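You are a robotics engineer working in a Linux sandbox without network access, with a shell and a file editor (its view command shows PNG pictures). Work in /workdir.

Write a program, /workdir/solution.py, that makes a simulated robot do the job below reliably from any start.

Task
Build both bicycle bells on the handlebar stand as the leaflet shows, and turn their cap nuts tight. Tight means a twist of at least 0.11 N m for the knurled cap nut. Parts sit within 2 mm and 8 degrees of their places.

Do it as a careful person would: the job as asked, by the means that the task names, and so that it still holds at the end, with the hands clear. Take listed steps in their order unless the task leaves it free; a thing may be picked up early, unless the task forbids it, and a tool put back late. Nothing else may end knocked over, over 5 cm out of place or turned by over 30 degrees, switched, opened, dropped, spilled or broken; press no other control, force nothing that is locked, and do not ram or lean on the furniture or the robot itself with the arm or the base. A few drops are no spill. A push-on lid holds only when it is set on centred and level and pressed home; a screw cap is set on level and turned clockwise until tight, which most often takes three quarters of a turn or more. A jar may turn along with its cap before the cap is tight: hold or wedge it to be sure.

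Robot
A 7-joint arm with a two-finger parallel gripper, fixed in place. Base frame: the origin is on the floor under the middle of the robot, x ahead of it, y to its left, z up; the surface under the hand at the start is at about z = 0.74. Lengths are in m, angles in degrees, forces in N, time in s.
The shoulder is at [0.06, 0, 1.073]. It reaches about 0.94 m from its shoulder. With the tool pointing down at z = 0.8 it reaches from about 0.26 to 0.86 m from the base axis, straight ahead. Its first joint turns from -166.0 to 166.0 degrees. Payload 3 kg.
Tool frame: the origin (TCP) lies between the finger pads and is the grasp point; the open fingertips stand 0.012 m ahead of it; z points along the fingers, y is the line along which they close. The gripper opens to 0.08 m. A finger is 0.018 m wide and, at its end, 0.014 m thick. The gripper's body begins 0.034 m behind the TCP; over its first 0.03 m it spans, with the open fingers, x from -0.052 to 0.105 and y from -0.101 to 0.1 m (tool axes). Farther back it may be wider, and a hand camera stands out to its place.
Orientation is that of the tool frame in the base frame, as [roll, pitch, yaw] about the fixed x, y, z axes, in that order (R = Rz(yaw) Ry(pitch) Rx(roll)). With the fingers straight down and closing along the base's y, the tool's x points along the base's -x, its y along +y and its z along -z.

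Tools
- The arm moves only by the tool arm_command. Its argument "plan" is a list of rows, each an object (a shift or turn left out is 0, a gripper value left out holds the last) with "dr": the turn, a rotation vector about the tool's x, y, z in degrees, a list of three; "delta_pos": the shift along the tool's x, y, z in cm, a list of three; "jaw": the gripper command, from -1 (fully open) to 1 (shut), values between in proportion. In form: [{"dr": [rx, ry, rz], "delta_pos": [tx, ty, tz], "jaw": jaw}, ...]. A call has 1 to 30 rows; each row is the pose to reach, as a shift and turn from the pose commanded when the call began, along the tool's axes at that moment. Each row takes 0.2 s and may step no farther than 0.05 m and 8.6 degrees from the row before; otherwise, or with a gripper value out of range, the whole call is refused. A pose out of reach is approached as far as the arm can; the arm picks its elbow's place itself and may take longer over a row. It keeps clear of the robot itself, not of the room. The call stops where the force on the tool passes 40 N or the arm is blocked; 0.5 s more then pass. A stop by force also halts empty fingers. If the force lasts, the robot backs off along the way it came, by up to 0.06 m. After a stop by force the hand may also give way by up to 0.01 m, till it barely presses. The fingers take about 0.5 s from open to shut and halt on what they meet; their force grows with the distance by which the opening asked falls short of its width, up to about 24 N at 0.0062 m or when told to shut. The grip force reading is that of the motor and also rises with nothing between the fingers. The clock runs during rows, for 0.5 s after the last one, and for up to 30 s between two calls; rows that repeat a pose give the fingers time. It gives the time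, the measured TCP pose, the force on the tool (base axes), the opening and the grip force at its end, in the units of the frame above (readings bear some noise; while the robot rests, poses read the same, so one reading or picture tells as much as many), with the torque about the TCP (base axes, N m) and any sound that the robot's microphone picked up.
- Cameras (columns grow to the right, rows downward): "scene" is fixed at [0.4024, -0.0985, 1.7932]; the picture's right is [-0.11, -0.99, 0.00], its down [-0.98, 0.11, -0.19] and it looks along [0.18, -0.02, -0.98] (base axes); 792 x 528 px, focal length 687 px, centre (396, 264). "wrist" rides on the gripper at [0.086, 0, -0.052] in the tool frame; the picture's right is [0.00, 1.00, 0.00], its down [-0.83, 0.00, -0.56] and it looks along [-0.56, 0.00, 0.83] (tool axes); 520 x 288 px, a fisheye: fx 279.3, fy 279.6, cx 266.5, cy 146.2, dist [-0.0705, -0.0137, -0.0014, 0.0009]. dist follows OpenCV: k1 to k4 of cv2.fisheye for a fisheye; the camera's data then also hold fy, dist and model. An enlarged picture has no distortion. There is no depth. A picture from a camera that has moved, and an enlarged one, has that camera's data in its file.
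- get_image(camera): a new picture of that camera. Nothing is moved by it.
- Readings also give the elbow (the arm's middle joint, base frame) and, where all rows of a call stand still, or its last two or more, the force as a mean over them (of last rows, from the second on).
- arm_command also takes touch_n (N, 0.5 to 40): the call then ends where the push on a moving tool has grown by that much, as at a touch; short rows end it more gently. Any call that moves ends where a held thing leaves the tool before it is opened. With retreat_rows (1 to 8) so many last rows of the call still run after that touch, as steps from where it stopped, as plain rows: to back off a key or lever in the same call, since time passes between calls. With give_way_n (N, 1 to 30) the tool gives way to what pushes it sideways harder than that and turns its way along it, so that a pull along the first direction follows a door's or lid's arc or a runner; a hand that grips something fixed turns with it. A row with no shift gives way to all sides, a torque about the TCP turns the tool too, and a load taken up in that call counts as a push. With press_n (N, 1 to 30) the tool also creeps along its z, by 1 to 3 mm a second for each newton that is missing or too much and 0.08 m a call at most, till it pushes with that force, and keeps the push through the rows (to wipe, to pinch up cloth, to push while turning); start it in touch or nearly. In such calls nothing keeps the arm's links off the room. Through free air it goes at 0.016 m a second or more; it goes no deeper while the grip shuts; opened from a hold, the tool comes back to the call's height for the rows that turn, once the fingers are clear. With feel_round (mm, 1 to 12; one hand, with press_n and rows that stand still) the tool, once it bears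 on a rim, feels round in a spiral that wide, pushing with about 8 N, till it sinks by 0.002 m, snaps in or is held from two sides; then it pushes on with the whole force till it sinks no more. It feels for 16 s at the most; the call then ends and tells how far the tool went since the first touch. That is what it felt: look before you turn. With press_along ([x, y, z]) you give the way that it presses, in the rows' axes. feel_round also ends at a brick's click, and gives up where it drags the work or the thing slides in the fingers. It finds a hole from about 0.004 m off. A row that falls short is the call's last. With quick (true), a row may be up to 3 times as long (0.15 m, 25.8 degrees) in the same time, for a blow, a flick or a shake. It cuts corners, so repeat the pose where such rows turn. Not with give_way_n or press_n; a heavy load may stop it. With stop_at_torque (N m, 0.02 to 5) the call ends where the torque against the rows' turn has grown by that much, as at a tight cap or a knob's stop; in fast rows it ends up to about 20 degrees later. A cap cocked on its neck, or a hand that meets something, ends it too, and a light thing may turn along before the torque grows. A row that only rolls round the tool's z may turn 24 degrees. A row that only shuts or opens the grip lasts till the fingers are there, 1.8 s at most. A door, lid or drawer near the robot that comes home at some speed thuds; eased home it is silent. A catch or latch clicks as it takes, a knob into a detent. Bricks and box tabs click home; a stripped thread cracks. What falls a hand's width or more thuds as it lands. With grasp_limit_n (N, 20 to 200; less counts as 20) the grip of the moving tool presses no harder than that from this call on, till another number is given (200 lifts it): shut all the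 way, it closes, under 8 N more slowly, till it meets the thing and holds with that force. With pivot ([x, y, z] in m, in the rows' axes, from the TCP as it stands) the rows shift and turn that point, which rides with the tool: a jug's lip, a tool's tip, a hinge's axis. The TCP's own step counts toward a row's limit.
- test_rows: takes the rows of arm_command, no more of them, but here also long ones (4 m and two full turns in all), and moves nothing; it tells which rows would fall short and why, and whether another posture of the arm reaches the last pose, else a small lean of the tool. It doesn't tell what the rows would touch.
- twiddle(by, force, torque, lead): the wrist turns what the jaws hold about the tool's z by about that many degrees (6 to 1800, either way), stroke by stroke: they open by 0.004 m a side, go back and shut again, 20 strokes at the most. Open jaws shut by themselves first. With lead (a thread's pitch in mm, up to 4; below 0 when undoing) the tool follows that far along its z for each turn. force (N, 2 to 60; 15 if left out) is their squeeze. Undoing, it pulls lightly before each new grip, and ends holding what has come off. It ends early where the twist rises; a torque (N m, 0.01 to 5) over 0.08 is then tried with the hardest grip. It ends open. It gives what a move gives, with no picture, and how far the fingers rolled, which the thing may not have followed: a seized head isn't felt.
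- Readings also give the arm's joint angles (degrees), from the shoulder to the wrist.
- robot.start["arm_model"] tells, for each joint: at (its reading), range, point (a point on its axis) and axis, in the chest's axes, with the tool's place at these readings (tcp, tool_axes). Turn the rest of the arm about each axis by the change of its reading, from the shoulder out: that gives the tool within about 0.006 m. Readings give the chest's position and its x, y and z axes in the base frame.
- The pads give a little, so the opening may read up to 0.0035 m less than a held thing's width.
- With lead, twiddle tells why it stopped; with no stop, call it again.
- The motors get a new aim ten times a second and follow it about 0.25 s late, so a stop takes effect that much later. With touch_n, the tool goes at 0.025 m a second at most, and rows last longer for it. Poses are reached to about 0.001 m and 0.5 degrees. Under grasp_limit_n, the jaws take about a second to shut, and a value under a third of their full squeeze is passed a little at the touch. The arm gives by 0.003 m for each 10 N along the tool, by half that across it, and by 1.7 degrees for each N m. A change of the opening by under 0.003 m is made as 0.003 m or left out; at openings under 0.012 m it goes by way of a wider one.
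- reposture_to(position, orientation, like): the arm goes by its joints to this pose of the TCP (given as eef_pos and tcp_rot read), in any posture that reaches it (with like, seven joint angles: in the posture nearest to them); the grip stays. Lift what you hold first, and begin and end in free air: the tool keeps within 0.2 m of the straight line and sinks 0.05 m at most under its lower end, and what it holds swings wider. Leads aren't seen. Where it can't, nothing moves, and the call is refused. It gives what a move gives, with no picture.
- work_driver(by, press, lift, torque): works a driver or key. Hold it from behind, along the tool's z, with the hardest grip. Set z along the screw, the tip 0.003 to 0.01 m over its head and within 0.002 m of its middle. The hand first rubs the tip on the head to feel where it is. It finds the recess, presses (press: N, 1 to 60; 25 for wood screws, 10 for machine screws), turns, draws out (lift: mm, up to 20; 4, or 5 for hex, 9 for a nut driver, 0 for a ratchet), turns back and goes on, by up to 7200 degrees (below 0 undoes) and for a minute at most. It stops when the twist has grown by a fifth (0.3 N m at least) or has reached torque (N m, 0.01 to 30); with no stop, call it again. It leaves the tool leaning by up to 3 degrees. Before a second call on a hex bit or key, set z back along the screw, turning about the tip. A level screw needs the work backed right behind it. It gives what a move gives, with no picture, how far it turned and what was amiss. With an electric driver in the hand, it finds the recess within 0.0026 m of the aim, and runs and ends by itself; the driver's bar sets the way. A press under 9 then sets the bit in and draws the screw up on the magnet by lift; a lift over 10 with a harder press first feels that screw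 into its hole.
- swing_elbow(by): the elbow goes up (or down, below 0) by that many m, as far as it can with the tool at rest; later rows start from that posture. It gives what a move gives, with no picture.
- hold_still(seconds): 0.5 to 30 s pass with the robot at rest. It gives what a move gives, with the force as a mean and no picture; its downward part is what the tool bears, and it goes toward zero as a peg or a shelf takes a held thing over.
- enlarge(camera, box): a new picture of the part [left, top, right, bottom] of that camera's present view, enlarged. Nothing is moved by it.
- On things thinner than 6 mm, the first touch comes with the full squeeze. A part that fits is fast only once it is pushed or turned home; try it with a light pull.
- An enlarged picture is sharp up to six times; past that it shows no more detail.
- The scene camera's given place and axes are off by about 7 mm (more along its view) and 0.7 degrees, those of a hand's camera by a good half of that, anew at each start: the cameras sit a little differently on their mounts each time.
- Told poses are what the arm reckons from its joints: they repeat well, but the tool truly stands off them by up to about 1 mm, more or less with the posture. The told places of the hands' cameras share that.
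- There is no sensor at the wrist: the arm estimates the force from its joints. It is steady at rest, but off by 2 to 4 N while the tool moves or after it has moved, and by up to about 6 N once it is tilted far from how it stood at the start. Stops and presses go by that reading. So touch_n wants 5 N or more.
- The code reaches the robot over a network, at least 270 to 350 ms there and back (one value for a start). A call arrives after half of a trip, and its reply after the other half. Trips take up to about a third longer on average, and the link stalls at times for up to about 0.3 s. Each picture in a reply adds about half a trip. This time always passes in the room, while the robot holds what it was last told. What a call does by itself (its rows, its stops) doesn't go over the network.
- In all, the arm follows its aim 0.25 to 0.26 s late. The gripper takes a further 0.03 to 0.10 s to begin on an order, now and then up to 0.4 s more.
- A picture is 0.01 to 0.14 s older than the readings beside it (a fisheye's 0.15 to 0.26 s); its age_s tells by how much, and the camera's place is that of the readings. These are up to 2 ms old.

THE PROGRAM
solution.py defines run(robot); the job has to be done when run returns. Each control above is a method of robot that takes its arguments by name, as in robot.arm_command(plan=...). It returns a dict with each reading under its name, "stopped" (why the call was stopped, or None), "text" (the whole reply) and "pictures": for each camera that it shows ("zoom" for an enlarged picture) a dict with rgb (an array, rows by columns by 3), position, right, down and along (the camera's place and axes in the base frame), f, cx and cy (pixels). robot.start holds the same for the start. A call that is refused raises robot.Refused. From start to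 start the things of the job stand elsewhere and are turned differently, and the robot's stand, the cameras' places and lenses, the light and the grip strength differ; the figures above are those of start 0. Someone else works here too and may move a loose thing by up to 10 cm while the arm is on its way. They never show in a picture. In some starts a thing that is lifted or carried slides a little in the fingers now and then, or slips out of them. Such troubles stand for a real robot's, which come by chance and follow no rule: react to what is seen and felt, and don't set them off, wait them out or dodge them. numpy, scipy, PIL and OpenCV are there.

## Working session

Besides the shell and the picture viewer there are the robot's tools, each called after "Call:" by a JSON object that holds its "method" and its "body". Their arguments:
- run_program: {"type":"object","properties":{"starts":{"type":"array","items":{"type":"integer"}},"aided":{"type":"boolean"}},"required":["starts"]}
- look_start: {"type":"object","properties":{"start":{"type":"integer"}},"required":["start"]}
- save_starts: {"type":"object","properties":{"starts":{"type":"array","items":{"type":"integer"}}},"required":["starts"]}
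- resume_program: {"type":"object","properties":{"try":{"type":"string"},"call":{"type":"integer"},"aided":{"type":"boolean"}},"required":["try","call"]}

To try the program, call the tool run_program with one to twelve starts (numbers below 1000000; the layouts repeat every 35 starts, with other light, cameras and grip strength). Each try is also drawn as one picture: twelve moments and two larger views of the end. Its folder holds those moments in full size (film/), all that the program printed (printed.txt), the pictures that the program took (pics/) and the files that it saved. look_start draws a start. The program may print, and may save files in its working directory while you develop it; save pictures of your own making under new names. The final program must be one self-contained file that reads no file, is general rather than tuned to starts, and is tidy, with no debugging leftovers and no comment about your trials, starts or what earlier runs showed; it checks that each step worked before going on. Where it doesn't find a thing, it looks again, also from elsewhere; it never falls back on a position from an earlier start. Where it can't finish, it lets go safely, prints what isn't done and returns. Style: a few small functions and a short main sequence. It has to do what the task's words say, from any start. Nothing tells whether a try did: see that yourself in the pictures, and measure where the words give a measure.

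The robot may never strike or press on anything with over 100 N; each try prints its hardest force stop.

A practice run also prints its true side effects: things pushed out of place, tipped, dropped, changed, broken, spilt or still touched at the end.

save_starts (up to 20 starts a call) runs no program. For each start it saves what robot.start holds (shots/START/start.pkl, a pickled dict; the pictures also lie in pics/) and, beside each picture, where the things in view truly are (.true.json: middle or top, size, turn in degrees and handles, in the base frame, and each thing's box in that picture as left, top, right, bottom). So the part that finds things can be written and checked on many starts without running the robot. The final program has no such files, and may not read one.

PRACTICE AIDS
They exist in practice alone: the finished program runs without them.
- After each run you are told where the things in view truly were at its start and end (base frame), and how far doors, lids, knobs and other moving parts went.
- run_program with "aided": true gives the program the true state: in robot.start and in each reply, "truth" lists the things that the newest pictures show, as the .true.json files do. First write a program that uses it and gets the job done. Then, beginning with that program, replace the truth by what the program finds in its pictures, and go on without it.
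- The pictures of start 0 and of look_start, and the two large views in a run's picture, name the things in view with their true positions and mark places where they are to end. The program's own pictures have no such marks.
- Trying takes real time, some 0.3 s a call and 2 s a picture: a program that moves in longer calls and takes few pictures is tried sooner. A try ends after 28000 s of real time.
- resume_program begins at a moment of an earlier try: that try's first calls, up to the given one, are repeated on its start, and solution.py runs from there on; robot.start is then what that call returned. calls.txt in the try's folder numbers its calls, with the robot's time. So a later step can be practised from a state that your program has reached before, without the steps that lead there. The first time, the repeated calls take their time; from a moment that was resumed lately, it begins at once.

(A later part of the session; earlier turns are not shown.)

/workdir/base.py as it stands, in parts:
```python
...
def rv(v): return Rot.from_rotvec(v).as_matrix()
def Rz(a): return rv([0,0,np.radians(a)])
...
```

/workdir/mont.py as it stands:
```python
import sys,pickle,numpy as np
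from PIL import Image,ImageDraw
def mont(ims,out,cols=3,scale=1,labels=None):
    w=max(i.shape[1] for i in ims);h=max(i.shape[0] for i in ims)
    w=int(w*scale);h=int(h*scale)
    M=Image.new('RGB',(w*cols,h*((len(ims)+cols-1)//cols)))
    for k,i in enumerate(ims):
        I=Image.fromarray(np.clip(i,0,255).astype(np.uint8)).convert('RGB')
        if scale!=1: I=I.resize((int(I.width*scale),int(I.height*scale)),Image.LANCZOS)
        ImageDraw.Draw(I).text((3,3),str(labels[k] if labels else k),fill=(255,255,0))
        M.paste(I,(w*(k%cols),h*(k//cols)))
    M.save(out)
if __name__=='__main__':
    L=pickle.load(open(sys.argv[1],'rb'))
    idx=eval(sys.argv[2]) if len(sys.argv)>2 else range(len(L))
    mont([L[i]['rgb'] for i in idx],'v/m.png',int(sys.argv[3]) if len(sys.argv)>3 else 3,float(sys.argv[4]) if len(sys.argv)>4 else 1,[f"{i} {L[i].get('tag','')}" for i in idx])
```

View /workdir/v/m.png

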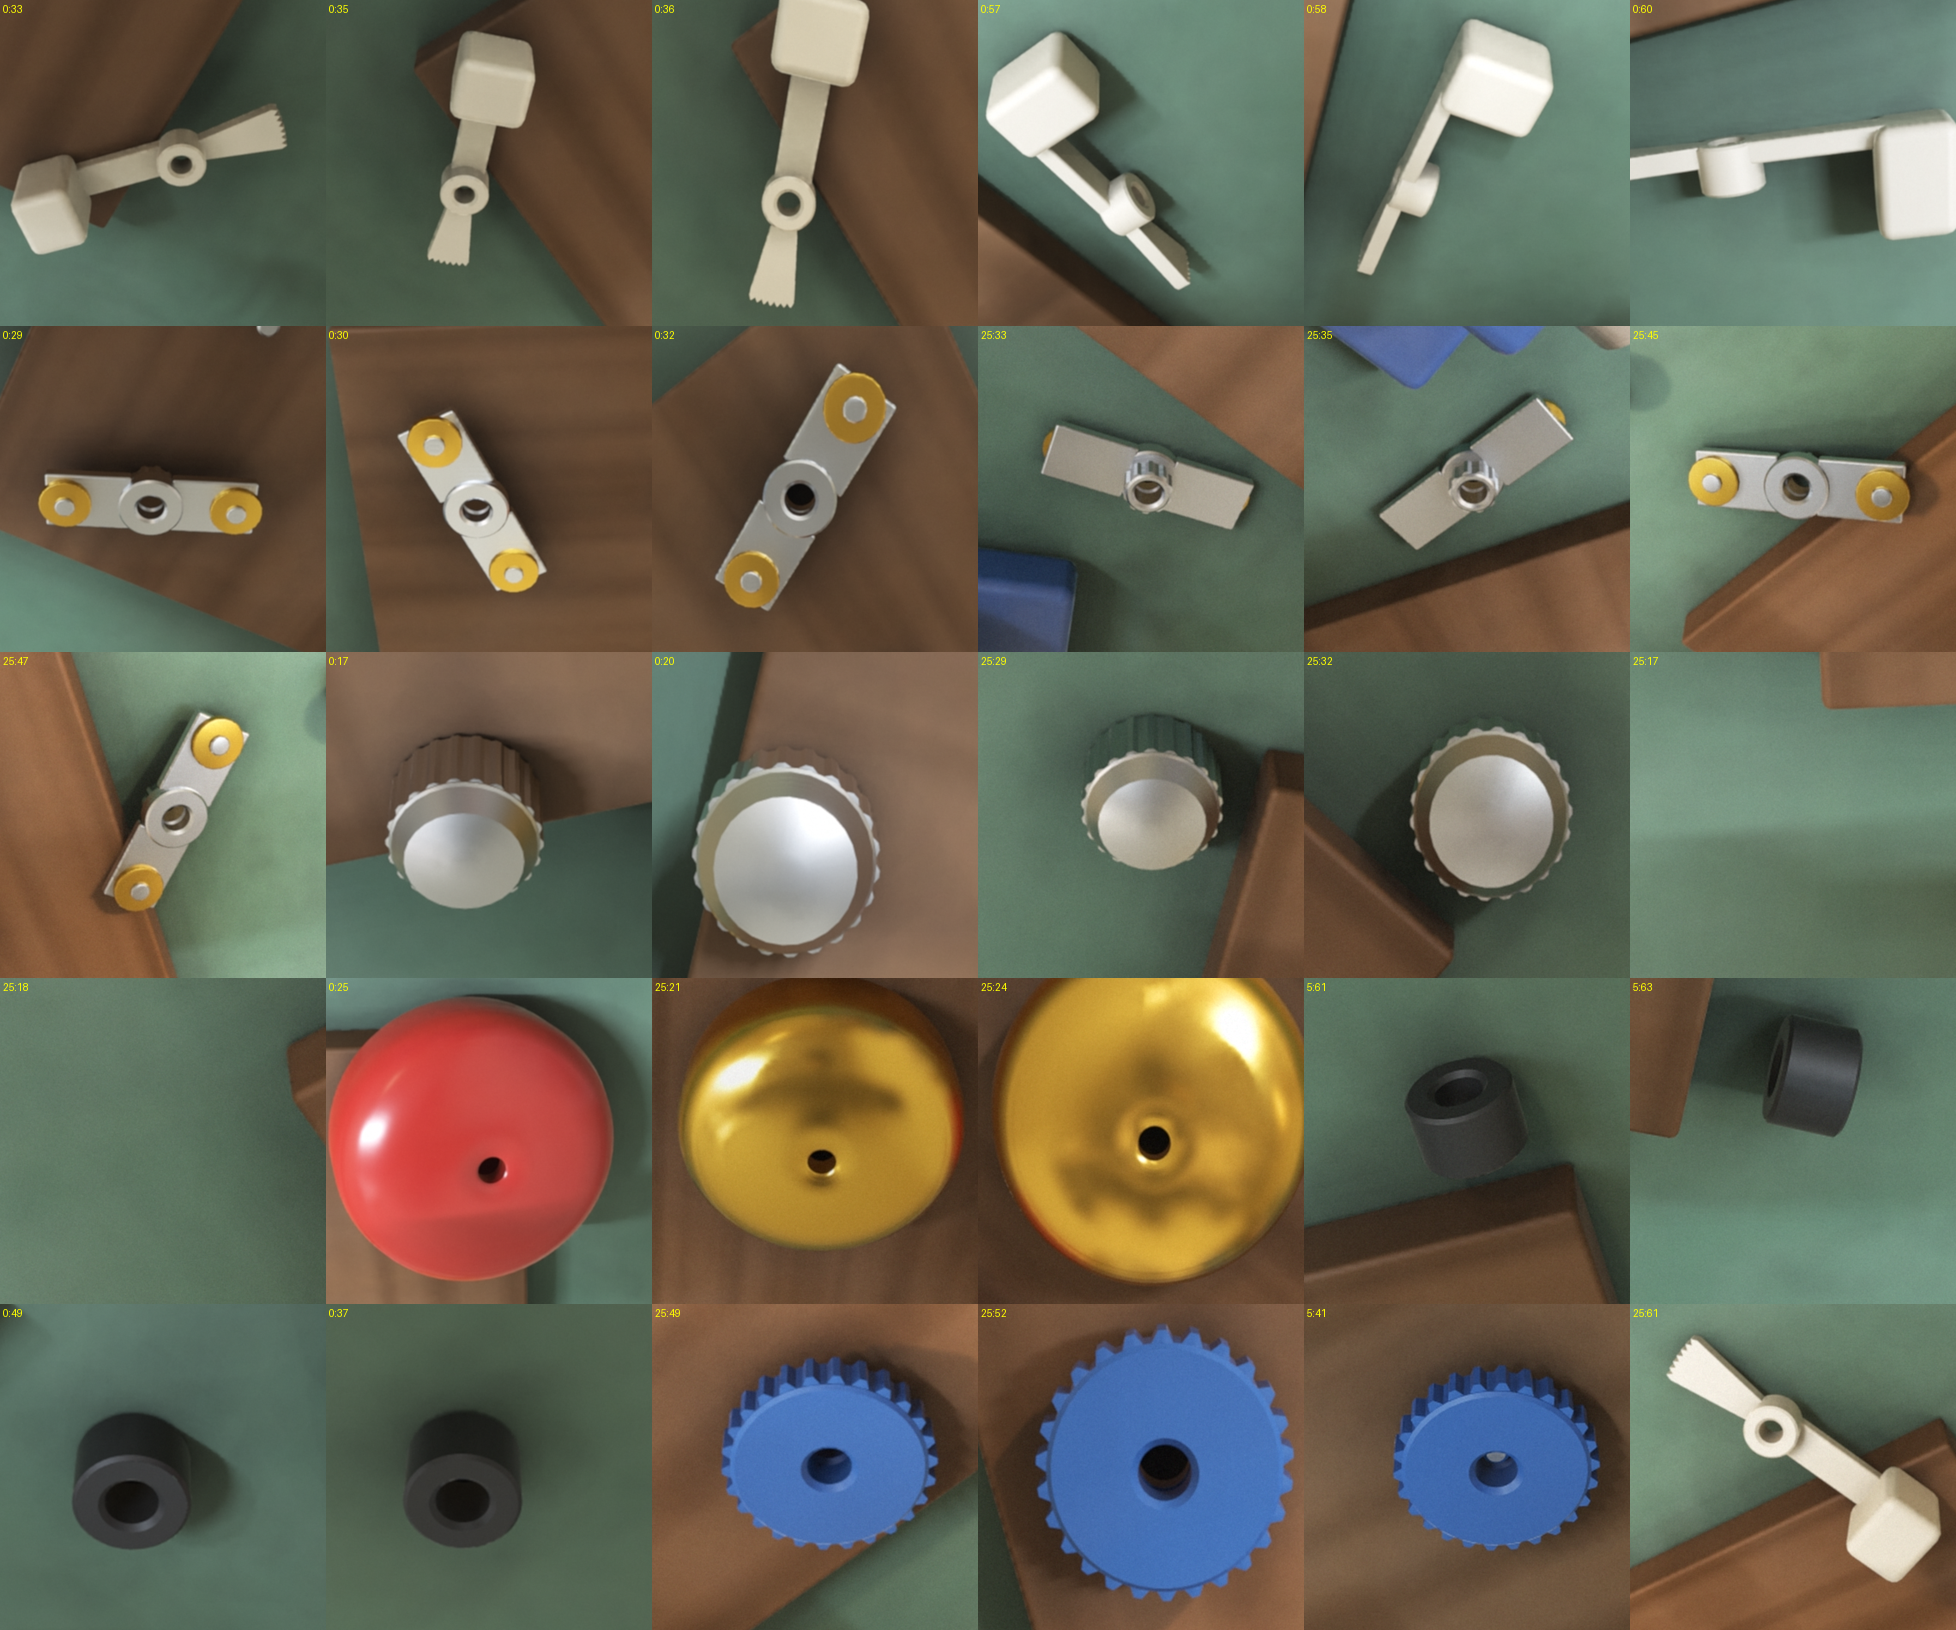

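```bash
cd /workdir; cat > tri.py <<'E'
from base import *
from scipy.optimize import least_squares
import cv2
L=pickle.load(open('runs/007_start0/log.pkl','rb'))
pts={ # montage coords
'post':{4:(220,789),5:(682,790),6:(1147,789),7:(1616,786),8:(209,1110)},
'collar':{4:(222,684),5:(686,684),6:(1150,684),7:(1619,681),8:(215,1083)},
'gpin':{4:(266,636),5:(768,688),6:(1201,748),8:(305,1127)},
'lpin':{4:(277,756),6:(1066,722),7:(1537,656),8:(148,1176)},
'pegA':{4:(251,801),5:(597,777),6:(993,662),7:(1531,555),8:(51,1156)},
'pegB':{4:(312,798),5:(643,813),6:(984,717),7:(1465,584),8:(80,1231)},
'tabA':{4:(245,809),5:(579,778),6:(972,638),7:(1524,522),8:(26,1152)},
'tabB':{4:(319,804),5:(633,817),6:(962,709),7:(1447,557),8:(62,1241)},
'post2':{9:(683,1255),10:(1151,1256),11:(1620,1256),12:(218,1725),13:(682,1565)},
'gpin2':{9:(729,1099),10:(1236,1152),11:(1673,1216),13:(778,1586)},
'lpin2':{9:(741,1220),11:(1538,1189),12:(139,1594),13:(621,1636)},
}
def proj(p,X,h):
    R=np.array([p['right'],p['down'],p['along']])
    x=rv(h[3:])@(R@(X-p['position']))+h[:3]
    return p['f']*x[:2]/x[2]+[p['cx'],p['cy']]
def res(v):
    o=[v[3:6]*20]
    for k,(n,d) in enumerate(pts.items()):
        for i,u in d.items():
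            o.append(proj(L[i],v[6+3*k:9+3*k],v[:6])-(np.array(u)%468)/.9)
    return np.concatenate(o)
r=least_squares(res,np.r_[np.zeros(6),np.tile([.659,-.195,.82],len(pts))])
print(r.x[:3]*1e3,np.degrees(r.x[3:6]),np.std(r.fun))
X=r.x[6:].reshape(-1,3); c=(X[0]+X[8])/2; c[2]=.74; d=X[8]-X[0]; yaw=np.degrees(np.arctan2(d[1],d[0])); print(c,yaw)
for n,x in zip(pts,X): print(n,(Rz(-yaw)@(x-c)*1e3).round(1),(Rz(-yaw)@(x-X[8 if n[-1]=='2' else 0])*1e3).round(1))
E
python3 tri.py
```

```text
[ -2.67255467 -25.47742253  38.89654864] [-0.64104147  0.10542336  0.11658643] 0.6943926736631516
[ 0.65885349 -0.1949808   0.74      ] 31.47448785563765
post [-55.   -0.  147.3] [0. 0. 0.]
collar [-5.510e+01  1.000e-01  1.155e+02] [ -0.1   0.1 -31.8]
gpin [-40.3   5.3 120.4] [ 14.7   5.3 -27. ]
lpin [-55.2 -17.2 120.8] [ -0.2 -17.2 -26.5]
pegA [-69.5 -26.6 115.1] [-14.5 -26.6 -32.3]
pegB [-58.6 -34.1 115.3] [ -3.6 -34.1 -32. ]
tabA [-73.4 -29.9 111.7] [-18.4 -29.9 -35.6]
tabB [-60.1 -38.9 111.9] [ -5.1 -38.9 -35.5]
post2 [ 55.   -0.  147.8] [0. 0. 0.]
gpin2 [ 69.7   5.2 120.3] [ 14.7   5.2 -27.5]
lpin2 [ 55.  -17.2 121. ] [ -0.  -17.2 -26.8]
```

```bash
cd /workdir; mkdir -p src; cat > src/a_geom.py <<'E'
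"""Builds two bicycle bells on the handlebar stand.

The hand camera finds every part by fitting a model of it to pictures. A part that lies on its side or upside
down is first turned over on a free patch of the table; then it is set on its pin and looked at again.
Poses are 4 x 4 matrices in metres; the models are written in millimetres.
"""
import itertools

import cv2
import numpy as np
from scipy import ndimage
from scipy.spatial import ConvexHull
from scipy.spatial.transform import Rotation

MM = 0.001
X, Y, Z = np.eye(3)
inv, norm = np.linalg.inv, np.linalg.norm


# ---------------------------------------------------------------- poses

def pose(position=(0, 0, 0), rotation=np.eye(3)):
    matrix = np.eye(4)
    matrix[:3, :3], matrix[:3, 3] = rotation, position
    return matrix


def shift(x=0.0, y=0.0, z=0.0):
    return pose((x, y, z))


def turn(axis, degrees):
    return pose(rotation=cv2.Rodrigues(np.radians(degrees) * np.asarray(axis, float))[0])


def nudge(step):
    """The pose of three shifts and a rotation vector."""
    return pose(step[:3], cv2.Rodrigues(np.array(step[3:6], float))[0])


def rotvec(matrix):
    return Rotation.from_matrix(matrix[:3, :3]).as_rotvec()


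def moved(matrix, points):
    return np.asarray(points) @ matrix[:3, :3].T + matrix[:3, 3]


def angle(a, b):
    return np.degrees(np.arctan2(norm(np.cross(a, b)), np.dot(a, b)))


def swing(a, b):
    """The least turn that takes direction a to direction b."""
    axis = np.cross(a, b)
    return turn(axis / norm(axis) if norm(axis) > 1e-9 else X, angle(a, b))


def tilt(matrix):
    return angle(matrix[:3, 2], Z)


def bearing(vector):
    return np.degrees(np.arctan2(vector[1], vector[0]))


E
cat > src/b_solid.py <<'E'
# ---------------------------------------------------------------- models

GROUND, PALE, DARK, BLUE, RED, YELLOW, MIRROR = range(7)


class Solid:
    """A convex body: its corners, its faces as planes, its paint and points along its sharp edges."""

    def __init__(self, corners, paint, creases=(), spacing=0.7):
        self.corners, self.paint, self.spacing = np.array(corners, float) * MM, paint, spacing * MM
        self.planes = np.unique(ConvexHull(self.corners).equations.round(6), axis=0)
        self.creases = np.concatenate([np.zeros((0, 6))] + [along(np.array(line) * MM, self.spacing) for line in creases])


def along(line, spacing):
    """Evenly spaced points of a polyline, each followed by the line's direction there."""
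    steps = np.diff(line, axis=0)
    lengths = norm(steps, axis=1) + 1e-12
    ends = np.cumsum(lengths)
    at = np.arange(spacing / 2, ends[-1], spacing)
    index = np.searchsorted(ends, at)
    direction = steps[index] / lengths[index, None]
    return np.hstack([line[index + 1] - direction * (ends[index] - at)[:, None], direction])


def turned(profile, paint, at=(0, 0), sharp=True, spacing=0.7):
    """A round body from its (radius, height) profile."""
    turns = np.linspace(0, 2 * np.pi, 49 if profile[0][0] > 9 else 25)
    rings = [np.c_[at[0] + r * np.cos(turns), at[1] + r * np.sin(turns), z + 0 * turns] for r, z in profile]
    return Solid(np.concatenate(rings), paint, rings if sharp else (), spacing)


def hole(radius, z, at=(0, 0), paint=DARK):
    return turned([(radius, z - 0.02), (radius, z + 0.02)], paint, at, sharp=False, spacing=0.4)


def slab(outline, low, high, paint, spacing=0.7):
    rings = [[(x, y, z) for x, y in outline + outline[:1]] for z in (low, high)]
    return Solid(rings[0] + rings[1], paint, rings + [list(pair) for pair in zip(*rings)][1:], spacing)


def block(xs, ys, zs, paint, radius=0.0, spacing=0.7):
    """A box with rounded edges."""
    ball = np.array([v for v in itertools.product((-1, 0, 1), repeat=3) if any(v)], float)
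    ball *= radius / norm(ball, axis=1)[:, None]
    inner = np.array(list(itertools.product(*[(low + radius, high - radius) for low, high in (xs, ys, zs)])))
    return Solid((inner[:, None] + ball).reshape(-1, 3), paint, spacing=spacing)


def hidden(points, eye, solids):
    """Which points have one of the solids between them and the eye."""
    result = np.zeros(len(points), bool)
    for solid in solids:
        normals, offsets = solid.planes[:, :3], solid.planes[:, 3] + 0.08 * MM
        at_point, at_eye = points @ normals.T + offsets, normals @ eye + offsets
        open_to = np.flatnonzero(~((at_point > 0) & (at_eye > 0)).any(axis=1))
        at_point = at_point[open_to]
        crossing = at_point / (at_point - at_eye + 1e-15)
        enters = np.where(at_point > 0, crossing, 0).max(axis=1, initial=0)
        result[open_to] |= enters < np.where(at_eye > 0, crossing, 1).min(axis=1, initial=1)
    return result


def visible_edges(solids, to_camera, blockers=()):
    """Points and directions of the outlines and creases that a camera sees; blockers are (solids, their pose)."""
    found = []
    for solid in solids:
        seen = moved(to_camera, solid.corners)
        rim = cv2.convexHull(np.float32(1000 * seen[:, :2] / seen[:, 2:]), returnPoints=False)[:, 0]
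        found += [along(solid.corners[np.r_[rim, rim[0]]], solid.spacing), solid.creases]
    found, eye = np.concatenate(found), inv(to_camera)[:3, 3]
    for others, where in [*blockers, (solids, np.eye(4))]:
        found = found[~hidden(moved(inv(where), found[:, :3]), moved(inv(where), eye), others)]
    return found[:, :3], found[:, 3:]


E
cat > src/d_fit.py <<'E'
# ---------------------------------------------------------------- fitting models to pictures

def pixels(shot, points):
    """Where points, given in the camera's axes, fall in its picture."""
    return shot.focal * points[..., :2] / np.maximum(points[..., 2:], 1e-3) + shot.centre


def edge_profiles(shot, to_camera, points, directions, reach):
    """For model edge points: pixels, normals and the picture's relative contrast along each normal."""
    at = pixels(shot, moved(to_camera, points))
    tangent = pixels(shot, moved(to_camera, points + directions * 0.1 * MM)) - at
    tangent /= norm(tangent, axis=1)[:, None] + 1e-12
    normal = tangent @ [[0, 1], [-1, 0]]
    steps = np.arange(-reach - 1, reach + 2)[None, :, None]
    lines = [np.float32(at[:, None] + steps * normal[:, None] + side * tangent[:, None]) for side in (-2, 0, 2)]
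    colour = sum(cv2.remap(shot.smooth, line, None, cv2.INTER_LINEAR, borderMode=cv2.BORDER_REPLICATE) for line in lines) / 3
    brightness = ndimage.uniform_filter1d(colour.mean(axis=2), 9, axis=1)[:, 1:-1]
    contrast = norm(colour[:, 2:] - colour[:, :-2], axis=2)
    contrast[((at < 3) | (at > np.array(shot.smooth.shape[1::-1]) - 4)).any(axis=1)] = 0
    return at, normal, contrast, contrast / (brightness + 30)


def match_edges(shot, solids, to_camera, blockers, reach):
    """Pairs the model's edge points with the picture's edges up to reach (m) away: points, pixels, normals, weights."""
    points, directions = visible_edges(solids, to_camera, blockers)
    if not len(points):
        return points, np.zeros((0, 2)), np.zeros((0, 2)), np.zeros(0)
    reach = int(max(3, reach * shot.focal / max(moved(to_camera, points)[:, 2].mean(), 0.02)))
    at, normal, contrast, relative = edge_profiles(shot, to_camera, points, directions, reach)
    clarity = (relative ** 2 / (relative ** 2 + 0.12 ** 2))[:, 1:-1]
    peaks = (contrast[:, 1:-1] > contrast[:, :-2]) & (contrast[:, 1:-1] >= contrast[:, 2:])
    best = (peaks * clarity * np.exp(-(np.arange(1 - reach, reach) / reach) ** 2)).argmax(axis=1)
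    rows = np.arange(len(at))
    before, top, after = (contrast[rows, best + k] for k in range(3))
    offset = best + 1 - reach + np.clip(0.5 * (before - after) / np.minimum(before - 2 * top + after, -1e-6), -1, 1)
    return points, at + offset[:, None] * normal, normal, (peaks * clarity)[rows, best]


def fit(scenes, place, spread, reaches):
    """Adjusts parameters until the models' edges lie on the pictures' edges.

    scenes holds (shot, solids, blockers); place(parameters) gives each scene's model-to-camera pose; spread is how
    far from zero each parameter is expected. Returns the parameters and the share of edges that the pictures show.
    """
    x, spread = np.zeros(len(spread)), np.array(spread, float)
    for reach in reaches:
        pairs = [match_edges(shot, solids, to_camera, blockers, reach * MM)
                 for (shot, solids, blockers), to_camera in zip(scenes, place(x))]
        clarity = np.concatenate([pair[3] for pair in pairs])

        def misses(values):
            gaps = []
            for (shot, _, _), to_camera, (points, at, normal, _) in zip(scenes, place(values), pairs):
                seen = moved(to_camera, points)
                gaps.append(((pixels(shot, seen) - at) * normal).sum(axis=1) * seen[:, 2] / shot.focal / MM)
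            return np.concatenate(gaps)

        slopes = np.stack([misses(x + step) - misses(x) for step in np.eye(len(x)) * 1e-6], axis=1) / 1e-6
        miss, step, scale = misses(x), np.zeros(len(x)), 0.3 * reach
        for _ in range(4):
            weight = clarity / (1 + ((miss + slopes @ step) / scale) ** 2) ** 2 / (3 * scale) ** 2
            normal_matrix = slopes.T * weight @ slopes + np.diag(spread ** -2)
            step = -np.linalg.solve(normal_matrix, slopes.T * weight @ miss + x / spread ** 2)
        x = x + step
    return x, (clarity * np.exp(-(misses(x) / 0.25) ** 2)).sum() / max(len(clarity), 1)


E
cat > dev.py <<'E'
import glob,pickle,sys,time
for f in sorted(glob.glob('/workdir/src/[a-y]_*.py')): exec(compile(open(f).read(),f,'exec'))
from mont import mont
class OShot:
    def __init__(s,p,mount=np.eye(4)):
        s.rgb=p['rgb']; s.smooth=cv2.GaussianBlur(np.float32(p['rgb']),(0,0),.8); s.focal=p['f']; s.centre=np.array([p['cx'],p['cy']])-.5
        U,_,V=np.linalg.svd(np.array([p['right'],p['down'],p['along']]).T)
        s.told=pose(p['position'],U@V); s.camera=s.told@mount; s.tool=pose(p['tcp'][0],p['tcp'][1]); s.p=p; s.opening=p['grip']
def overlay(shot,items,k=1,crop=None):
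    im=cv2.resize(np.ascontiguousarray(shot.rgb),None,fx=k,fy=k,interpolation=cv2.INTER_CUBIC)
    allp=[]
    for solids,T,bl in items:
        P,_=visible_edges(solids,T,bl); u=(pixels(shot,moved(T,P))+.5)*k-.5; allp.append(u)
        for q in u: cv2.circle(im,(int(q[0]*16),int(q[1]*16)),12,(255,0,255),-1,cv2.LINE_AA,4)
    if crop:
        u=np.concatenate(allp); c=((u.min(0)+u.max(0))/2); h=int((u.max(0)-u.min(0)).max()/2+12*k)
        im=cv2.resize(cv2.getRectSubPix(im,(2*h,2*h),tuple(map(float,c))),(crop,crop),interpolation=cv2.INTER_AREA)
    return im
def load(n): return pickle.load(open(f'/workdir/runs/{n}/log.pkl','rb'))
np.set_printoptions(precision=3,suppress=True,linewidth=160)
E
cat > shape.py <<'E'
from dev import *
from scipy.spatial import cKDTree
def shapefit(make,P,free,scenes,place,spread,reaches=(1,.7,.5,.4,.4,.3)):
    """make(P)->dict name->solids ; scenes: (shot,name,blockers)"""
    P=dict(P); x=np.zeros(len(spread)); spread=np.array(spread,float)
    for reach in reaches:
        M=make(P); Ts=place(x)
        pairs=[match_edges(s,M[n],T,b,reach*MM) for (s,n,b),T in zip(scenes,Ts)]
        cl=np.concatenate([p[3] for p in pairs])
        def mis(v):
            return np.concatenate([((pixels(s,moved(T,p[0]))-p[1])*p[2]).sum(1)*moved(T,p[0])[:,2]/s.focal/MM for (s,_,_),T,p in zip(scenes,place(v),pairs)])
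        m=mis(x); J=[(mis(x+d)-m)/1e-6 for d in np.eye(len(x))*1e-6]
        for k in free:
            Q=dict(P); Q[k]+=.05; M2=make(Q); col=[]
            for (s,n,b),T,p in zip(scenes,Ts,pairs):
                if all(a.corners.shape==c.corners.shape and np.allclose(a.corners,c.corners,atol=1e-9) for a,c in zip(M[n],M2[n])): col.append(np.zeros(len(p[0]))); continue
                A,D=visible_edges(M2[n],T,b); a=pixels(s,moved(T,A)); t=pixels(s,moved(T,A+D*1e-4))-a; t/=norm(t,axis=1)[:,None]+1e-12
                u=pixels(s,moved(T,p[0])); sc=moved(T,p[0])[:,2]/s.focal/MM
                A0,D0=visible_edges(M[n],T,b); t0=pixels(s,moved(T,A0+D0*1e-4))-u; t0/=norm(t0,axis=1)[:,None]+1e-12
                f=lambda A,t:np.c_[A/MM,(t[:,0]**2-t[:,1]**2),2*t[:,0]*t[:,1]]
                _,i=cKDTree(f(A,t)).query(f(A0,t0))
                nn=t[i]+t0*np.sign((t[i]*t0).sum(1))[:,None]; nn=nn@[[0,1],[-1,0]]; nn/=norm(nn,axis=1)[:,None]+1e-12; nn*=np.sign((nn*p[2]).sum(1))[:,None]
                d=((a[i]-u)*nn).sum(1)*sc/.05; d[abs(d)>2.5]=0; col.append(d)
            J.append(np.concatenate(col))
        J=np.stack(J,1); sp=np.r_[spread,np.ones(len(free))*.15]; x0=np.r_[x,np.zeros(len(free))]; step=np.zeros(len(sp)); sc=.3*reach
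        for _ in range(5):
            w=cl/(1+((m+J@step)/sc)**2)**2/(3*sc)**2
            step=-np.linalg.solve(J.T*w@J+np.diag(sp**-2),J.T*w@m+x0/sp**2)
        x=x+step[:len(x)]
        for k,d in zip(free,step[len(x):]): P[k]+=d
    r=m+J@step
    print('share',(cl*np.exp(-(r/.25)**2)).mean(),'rms',np.sqrt((w*r*r).sum()/w.sum()),{k:round(float(P[k]),2) for k in free})
    return P,x
E
cat > m_stand.py <<'E'
from shape import *
def make(P):
    out=[]
    for c in (-P['c'],P['c']):
        lp=np.array([c+P['lx'],P['ly']]); R=turn(Z,P['la'])[:2,:2]; z=P['z']
        f=lambda x,y:tuple(lp+R@[x,y])
        out.append([turned([(P['R'],z-P['t']),(P['R'],z)],DARK,(c,0)),
          slab([f(0,-P['tw']),f(P['tl'],-P['tw']),f(P['tl'],P['tw']),f(0,P['tw'])],z-P['t'],z,DARK),
          turned([(P['cr'],z),(P['cr'],z+P['ch'])],PALE,(c,0)),
          turned([(P['pr'],z),(P['pr'],103-P['pc']),(P['pt'],103)],PALE,(c,0)),
          ]+[turned([(P['nr'],z),(P['nr'],z+h-P['nc']),(P['nt'],z+h)],PALE,a) for a,h in ((lp,P['lh']),((c+P['gx'],P['gy']),P['gh']))]
          +[turned([(P['sr'],z),(P['sr'],z+P['sh'])],DARK,f(P['sx'],s*P['sy'])) for s in(-1,1)])
    rest=[block((-P['bl'],P['bl']),(-P['bw'],P['bw']),(0,P['bh']),BLUE,P['br'],2)]+[block((s*P['ux']-P['ut'],s*P['ux']+P['ut']),(-P['uw'],P['uw']),(10,P['uh']),BLUE,P['ur'],1.5) for s in(-1,1)]
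    t=np.linspace(0,2*np.pi,25)
    rings=[np.c_[0*t+x,P['ar']*np.cos(t),P['az']+P['ar']*np.sin(t)] for x in(-P['al'],P['al'])]
    rest.append(Solid(np.concatenate(rings),PALE,rings,2))
    return {'s':out[0]+out[1]+rest}
P=dict(c=55,lx=0,ly=-17.2,la=-124.5,z=67.5,R=26,t=2.5,tw=8,tl=19,cr=4,ch=4,pr=2.5,pc=1.5,pt=1.5,nr=2,nc=1,nt=1,lh=9,gh=9,gx=14.7,gy=5.3,sr=1.4,sh=3.5,sx=16,sy=6.6,bl=115,bw=45,bh=14,br=2,ux=95,ut=6,uw=18,uh=66,ur=2,ar=11,az=50,al=112)
if __name__=='__main__':
    L=load('007_start0'); S=[OShot(p) for p in L[4:17]]
    S0=shift(.65885,-.19498,.74)@turn(Z,31.47)
    h0=inv(nudge(np.r_[np.array([-2.67,-25.477+44.5*.561,38.9-44.5*.828])*MM,np.radians([-.641,.105,.117])]))
    place=lambda x:[inv(s.told@h0@nudge(x[:6]))@S0@nudge([x[6],x[7],0,0,0,x[8]]) for s in S]
    x=np.zeros(9)
    if len(sys.argv)>1:
        P,x=shapefit(make,P,[k for k in P if k not in('br','ur')],[(s,'s',()) for s in S],place,[.01]*9,(3,2,2,1.5,1,.7,.5,.4,.4))
        pickle.dump((P,h0@nudge(x[:6])),open('stand.pkl','wb')); print((h0@nudge(x[:6]))[:3,3]/MM,np.degrees(rotvec(h0@nudge(x[:6]))))
    M=make(P)['s']
    mont([overlay(S[i],[(M,place(x)[i],())],1.25) for i in (0,2,4,7,10,11)],'v/m.png',3)
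E
time python3 m_stand.py 1
```

```text
share 0.2762798335512281 rms 0.0622246791941353 {'c': 55.07, 'lx': 0.03, 'ly': -17.13, 'la': -123.52, 'z': 67.45, 'R': 26.03, 't': 2.94, 'tw': 7.89, 'tl': 20.74, 'cr': 4.03, 'ch': 3.71, 'pr': 2.51, 'pc': 2.07, 'pt': 1.2, 'nr': 2.01, 'nc': 0.93, 'nt': 1.35, 'lh': 9.3, 'gh': 8.87, 'gx': 14.66, 'gy': 5.26, 'sr': 1.48, 'sh': 3.46, 'sx': 15.94, 'sy': 6.52, 'bl': 114.92, 'bw': 44.92, 'bh': 15.5, 'ux': 94.75, 'ut': 5.76, 'uw': 18.02, 'uh': 65.72, 'ar': 10.86, 'az': 49.74, 'al': 111.98}
[ 2.259 -0.66  -0.765] [ 0.203  0.079 -0.281]
real	1m25.651s
user	2m48.842s
sys	0m0.240s
```

View /workdir/v/m.png

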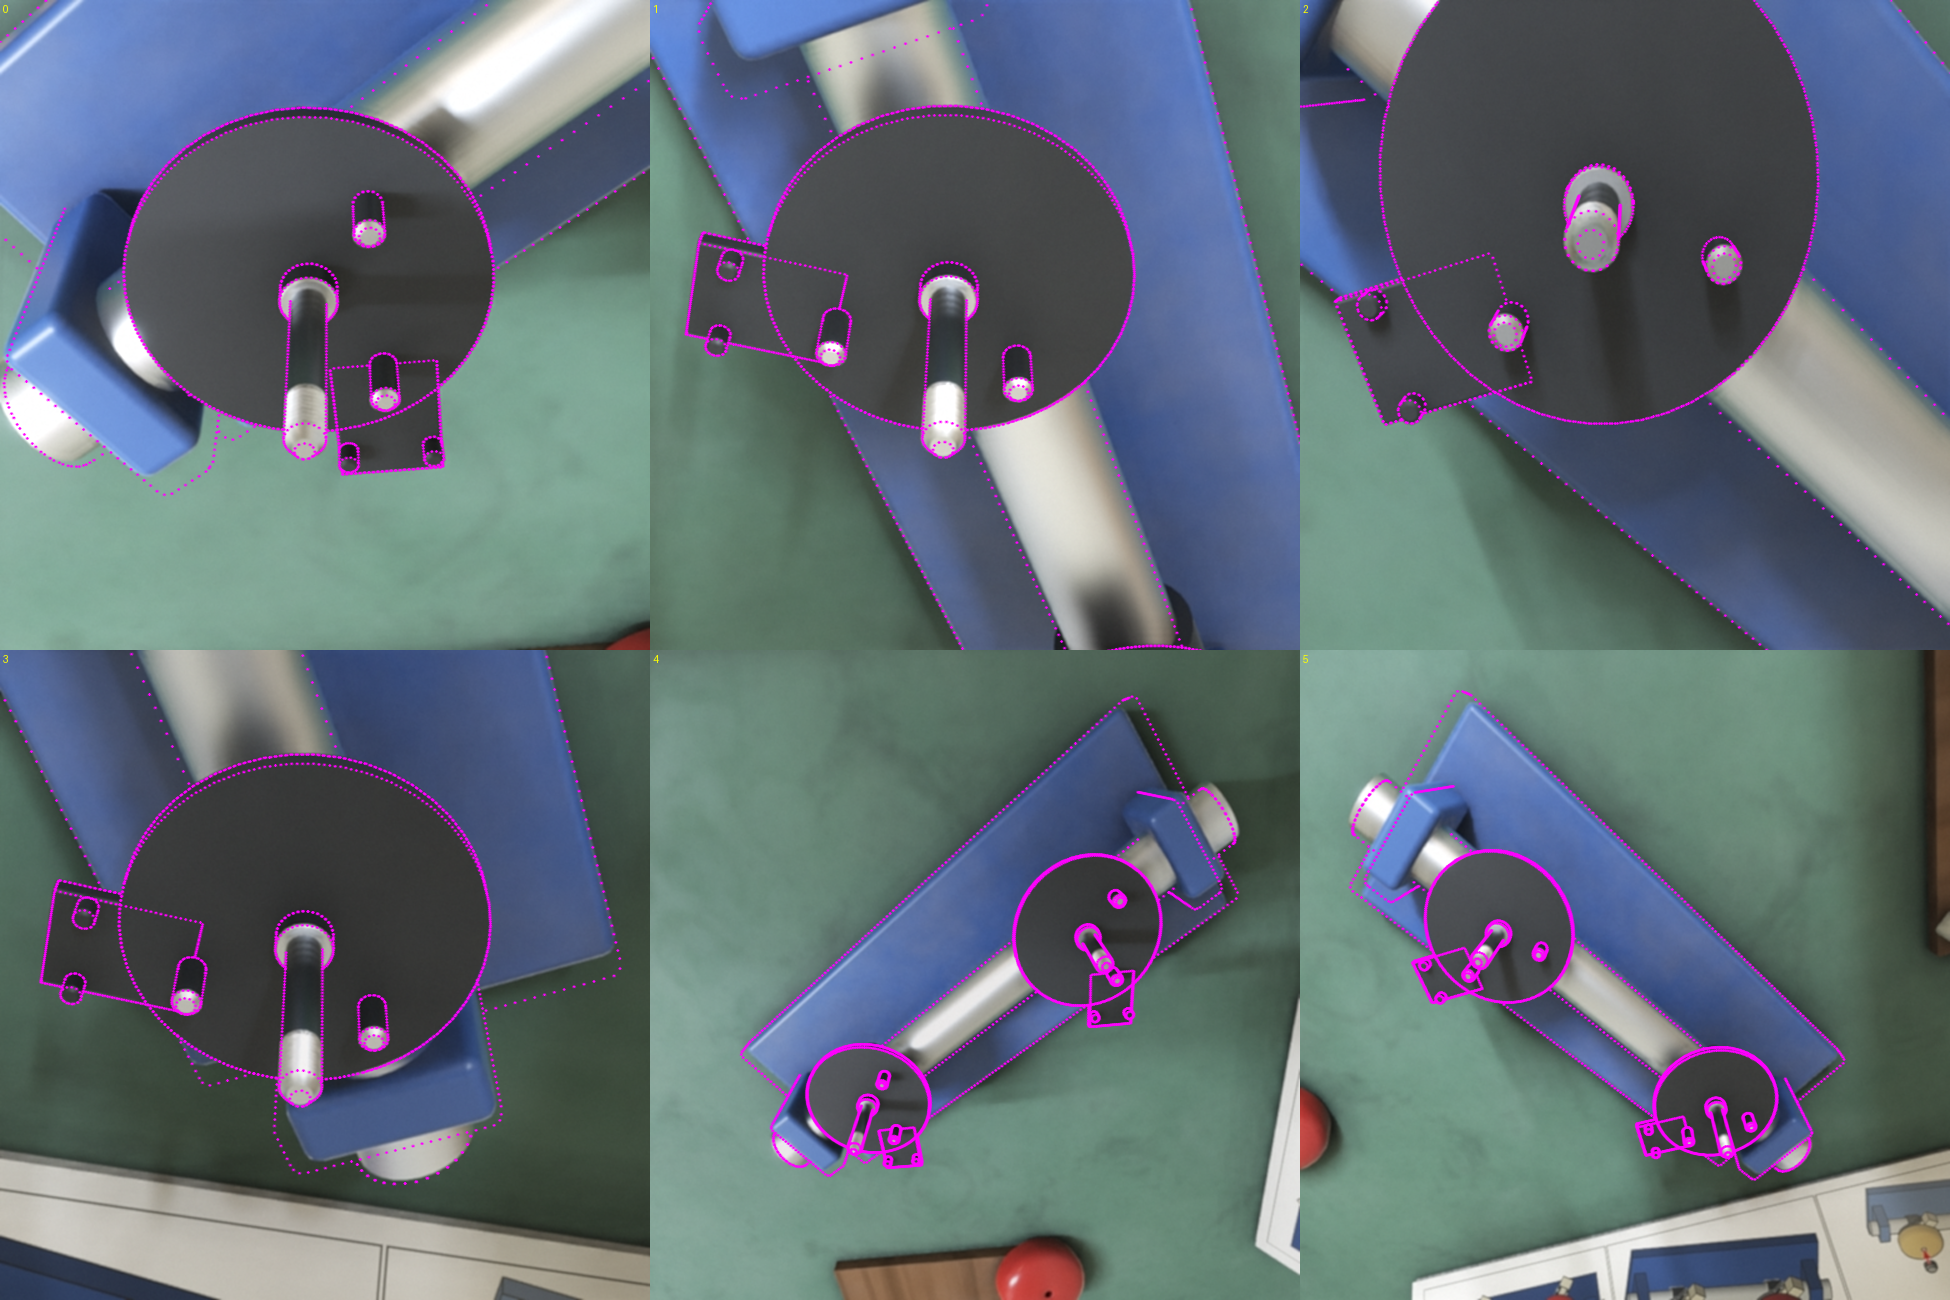

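```bash
cd /workdir; export OMP_NUM_THREADS=1 OPENBLAS_NUM_THREADS=1; sed -i 's/bl=115,bw=45,bh=14,br=2,ux=95,ut=6,uw=18,uh=66,ur=2,ar=11,az=50,al=112/bl=110,bw=45,bh=14,br=2,ux=99,ut=6,uw=15,uh=66,ur=2,ar=11,az=50,al=115/; s/tl=19,/tl=20.7,/; s/la=-124.5/la=-123.5/; s/t=2.5,tw/t=3,tw/; s/pc=1.5,pt=1.5/pc=1.5,pt=1.4/' m_stand.py; python3 m_stand.py 1 &
python3 - <<'E'
from dev import *
L=load('007_start0')
ims=[]
for i in (1,3):
    im=cv2.resize(L[i]['rgb'],None,fx=1.9,fy=1.9,interpolation=cv2.INTER_CUBIC); im=(255*(im/255.)**.7).astype(np.uint8)
    s=OShot(L[i]); T=inv(s.told@pose([2.259e-3,-.66e-3,-.765e-3])@nudge([0,0,0,*np.radians([.203,.079,-.281])]))@s.tool
    for sg in(-1,1):
      for x in(-9,9):
        for y in(0,7,14):
          for z in (12.4,-6):
            u=pixels(s,moved(T,np.array([x,sg*(y+s.opening*500),z])*MM))*1.9
            cv2.circle(im,(int(u[0]),int(u[1])),2,(255,0,255),-1)
    ims.append(im[150:950])
mont(ims,'v/f.png',2)
E
wait
```

```text
share 0.2835223154093375 rms 0.06274146075702747 {'c': 55.07, 'lx': 0.01, 'ly': -17.08, 'la': -123.3, 'z': 67.37, 'R': 26.03, 't': 2.92, 'tw': 7.9, 'tl': 20.8, 'cr': 4.03, 'ch': 3.73, 'pr': 2.51, 'pc': 2.12, 'pt': 1.15, 'nr': 2.0, 'nc': 0.77, 'nt': 1.49, 'lh': 9.22, 'gh': 8.71, 'gx': 14.66, 'gy': 5.27, 'sr': 1.49, 'sh': 3.48, 'sx': 15.98, 'sy': 6.51, 'bl': 109.86, 'bw': 44.92, 'bh': 15.44, 'ux': 99.23, 'ut': 6.1, 'uw': 14.91, 'uh': 65.91, 'ar': 10.11, 'az': 49.76, 'al': 114.67}
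[ 2.285 -0.699 -0.716] [ 0.202  0.071 -0.277]
```

View /workdir/v/f.png

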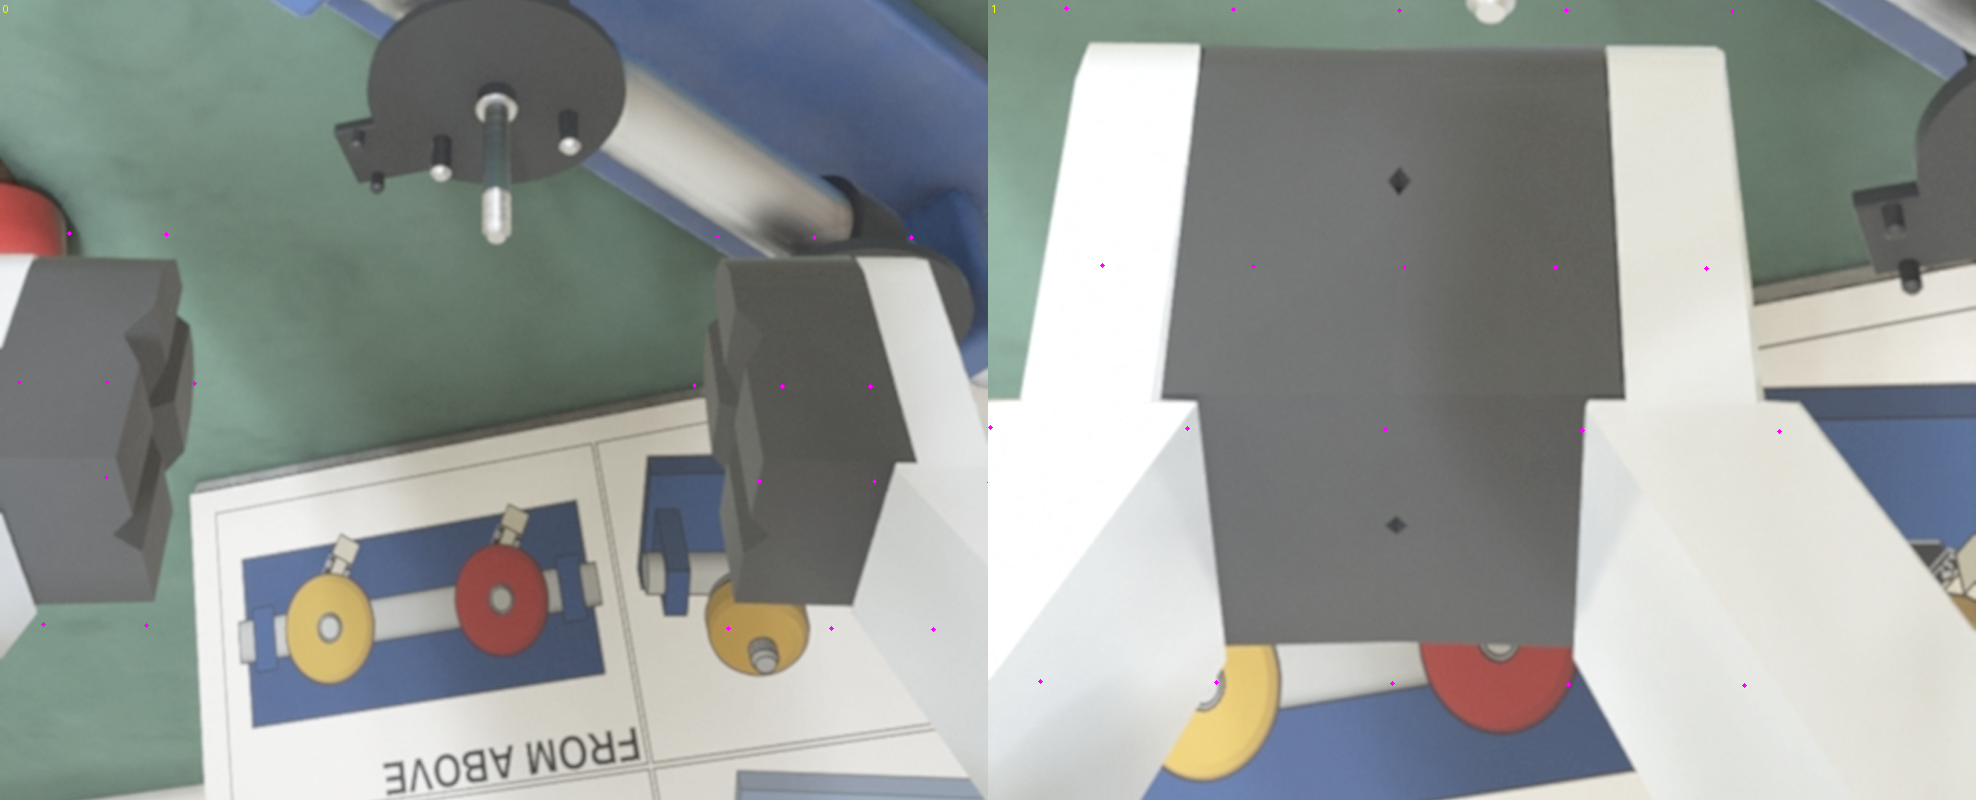

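```bash
cd /workdir; export OMP_NUM_THREADS=1 OPENBLAS_NUM_THREADS=1; cat > m_fing.py <<'E'
from shape import *
import m_stand
PS,_=pickle.load(open('stand.pkl','rb')); M=m_stand.make(PS)['s']
def fing(P,o):
    out=[]
    for s in(-1,1):
        y=lambda v:s*(o/2+v)
        out+=[Solid([(x*P['a'],y(v),z) for x in(-1,1) for v,z in((P['i'],P['z1']),(P['b1'],P['z1']),(P['b0'],P['z0']),(P['i'],P['z0']))],DARK,[[(P['a'],y(P['b1']),P['z1']),(P['a'],y(P['b0']),P['z0'])]]),
              Solid([(x*P['a'],y(v),z) for x in(-1,1) for v,z in((P['b1']-1,P['z1']),(P['c1'],P['z1']),(P['c0'],P['z0']),(P['b0']-1,P['z0']))],PALE),
              Solid([(x*w,y(v),z) for x in(-1,1) for w,v,z in((P['a'],P['d'],P['z0']),(P['a'],P['e'],P['z0']),(10.5,P['f'],-25),(10.5,P['g'],-25))],PALE)]
    return out
H={}
for st in (0,25,5):
    L=load(f'007_start{st}'); S=[OShot(p) for p in L[4:17]]
    t=[t for t in L[0]['all'] if t['name']=='bell stand'][0]
    S0=shift(*t['centre'][:2],.74)@turn(Z,t['yaw'])
    place=lambda x:[inv(s.told@nudge(x[:6]))@S0@nudge([x[6],x[7],0,x[9],x[10],x[8]]) for s in S]
    t0=time.time()
    x,sh=fit([(s,M,()) for s in S],place,[.004]*3+[.007]*3+[.002,.002,.02,.002,.002],(6,4,3,2,1,.5))
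    print(st,x[:3]/MM,np.degrees(x[3:6]),x[6:8]/MM,np.degrees(x[8:]),sh,time.time()-t0); H[st]=nudge(x[:6])
    F=[OShot(p,H[st]) for p in L[:4]]
    P=dict(a=8.75,i=0,z1=10.8,z0=-7,b1=8.5,b0=8.7,c1=13.3,c0=14,d=7.5,e=15.5,f=14,g=25)
    P,_=shapefit(lambda P:{k:fing(P,s.opening/MM) for k,s in enumerate(F)},P,list(P),[(s,k,()) for k,s in enumerate(F)],lambda x:[inv(s.camera)@s.tool@shift(y=x[0]) for s in F],[1e-3],(1.5,1.5,1,1,.7,.5,.4,.4)); print('y',_/MM)
    if st==5: mont([overlay(s,[(fing(P,s.opening/MM),inv(s.camera)@s.tool@shift(y=_[0]),())],1.2)[100:] for s in F[1:]],'v/m.png',3)
pickle.dump(H,open('H.pkl','wb'))
E
python3 m_fing.py
```

```text
0 [ 2.35  -0.667 -0.736] [ 0.21   0.049 -0.266] [-0.319  0.038] [0.423 0.027 0.072] 0.2865565840796545 1.7227253913879395
share 0.16263719014246777 rms 0.060295051360071274 {'a': 8.6, 'i': 0.2, 'z1': 10.86, 'z0': -6.75, 'b1': 8.44, 'b0': 8.37, 'c1': 13.19, 'c0': 13.82, 'd': 7.31, 'e': 15.54, 'f': 14.0, 'g': 25.01}
y [0.224]
25 [-1.818  2.109 -0.159] [ 0.013 -0.009 -0.211] [-0.549 -0.323] [ 0.506 -0.134  0.025] 0.25720329519041746 1.6175110340118408
share 0.1930617476404925 rms 0.06081411036350881 {'a': 8.4, 'i': 0.02, 'z1': 10.72, 'z0': -6.69, 'b1': 8.49, 'b0': 8.42, 'c1': 13.2, 'c0': 13.77, 'd': 7.79, 'e': 15.53, 'f': 14.01, 'g': 25.01}
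y [0.047]
5 [-3.266  3.247 -5.403] [ 0.102  0.006 -0.081] [1.152 0.409] [ 0.088  0.16  -0.262] 0.26717574763635743 1.565995216369629
share 0.1892266392905193 rms 0.0625332560264317 {'a': 8.82, 'i': 0.12, 'z1': 11.17, 'z0': -6.68, 'b1': 8.4, 'b0': 8.37, 'c1': 13.14, 'c0': 13.89, 'd': 7.12, 'e': 15.51, 'f': 14.01, 'g': 25.0}
y [-0.068]
```

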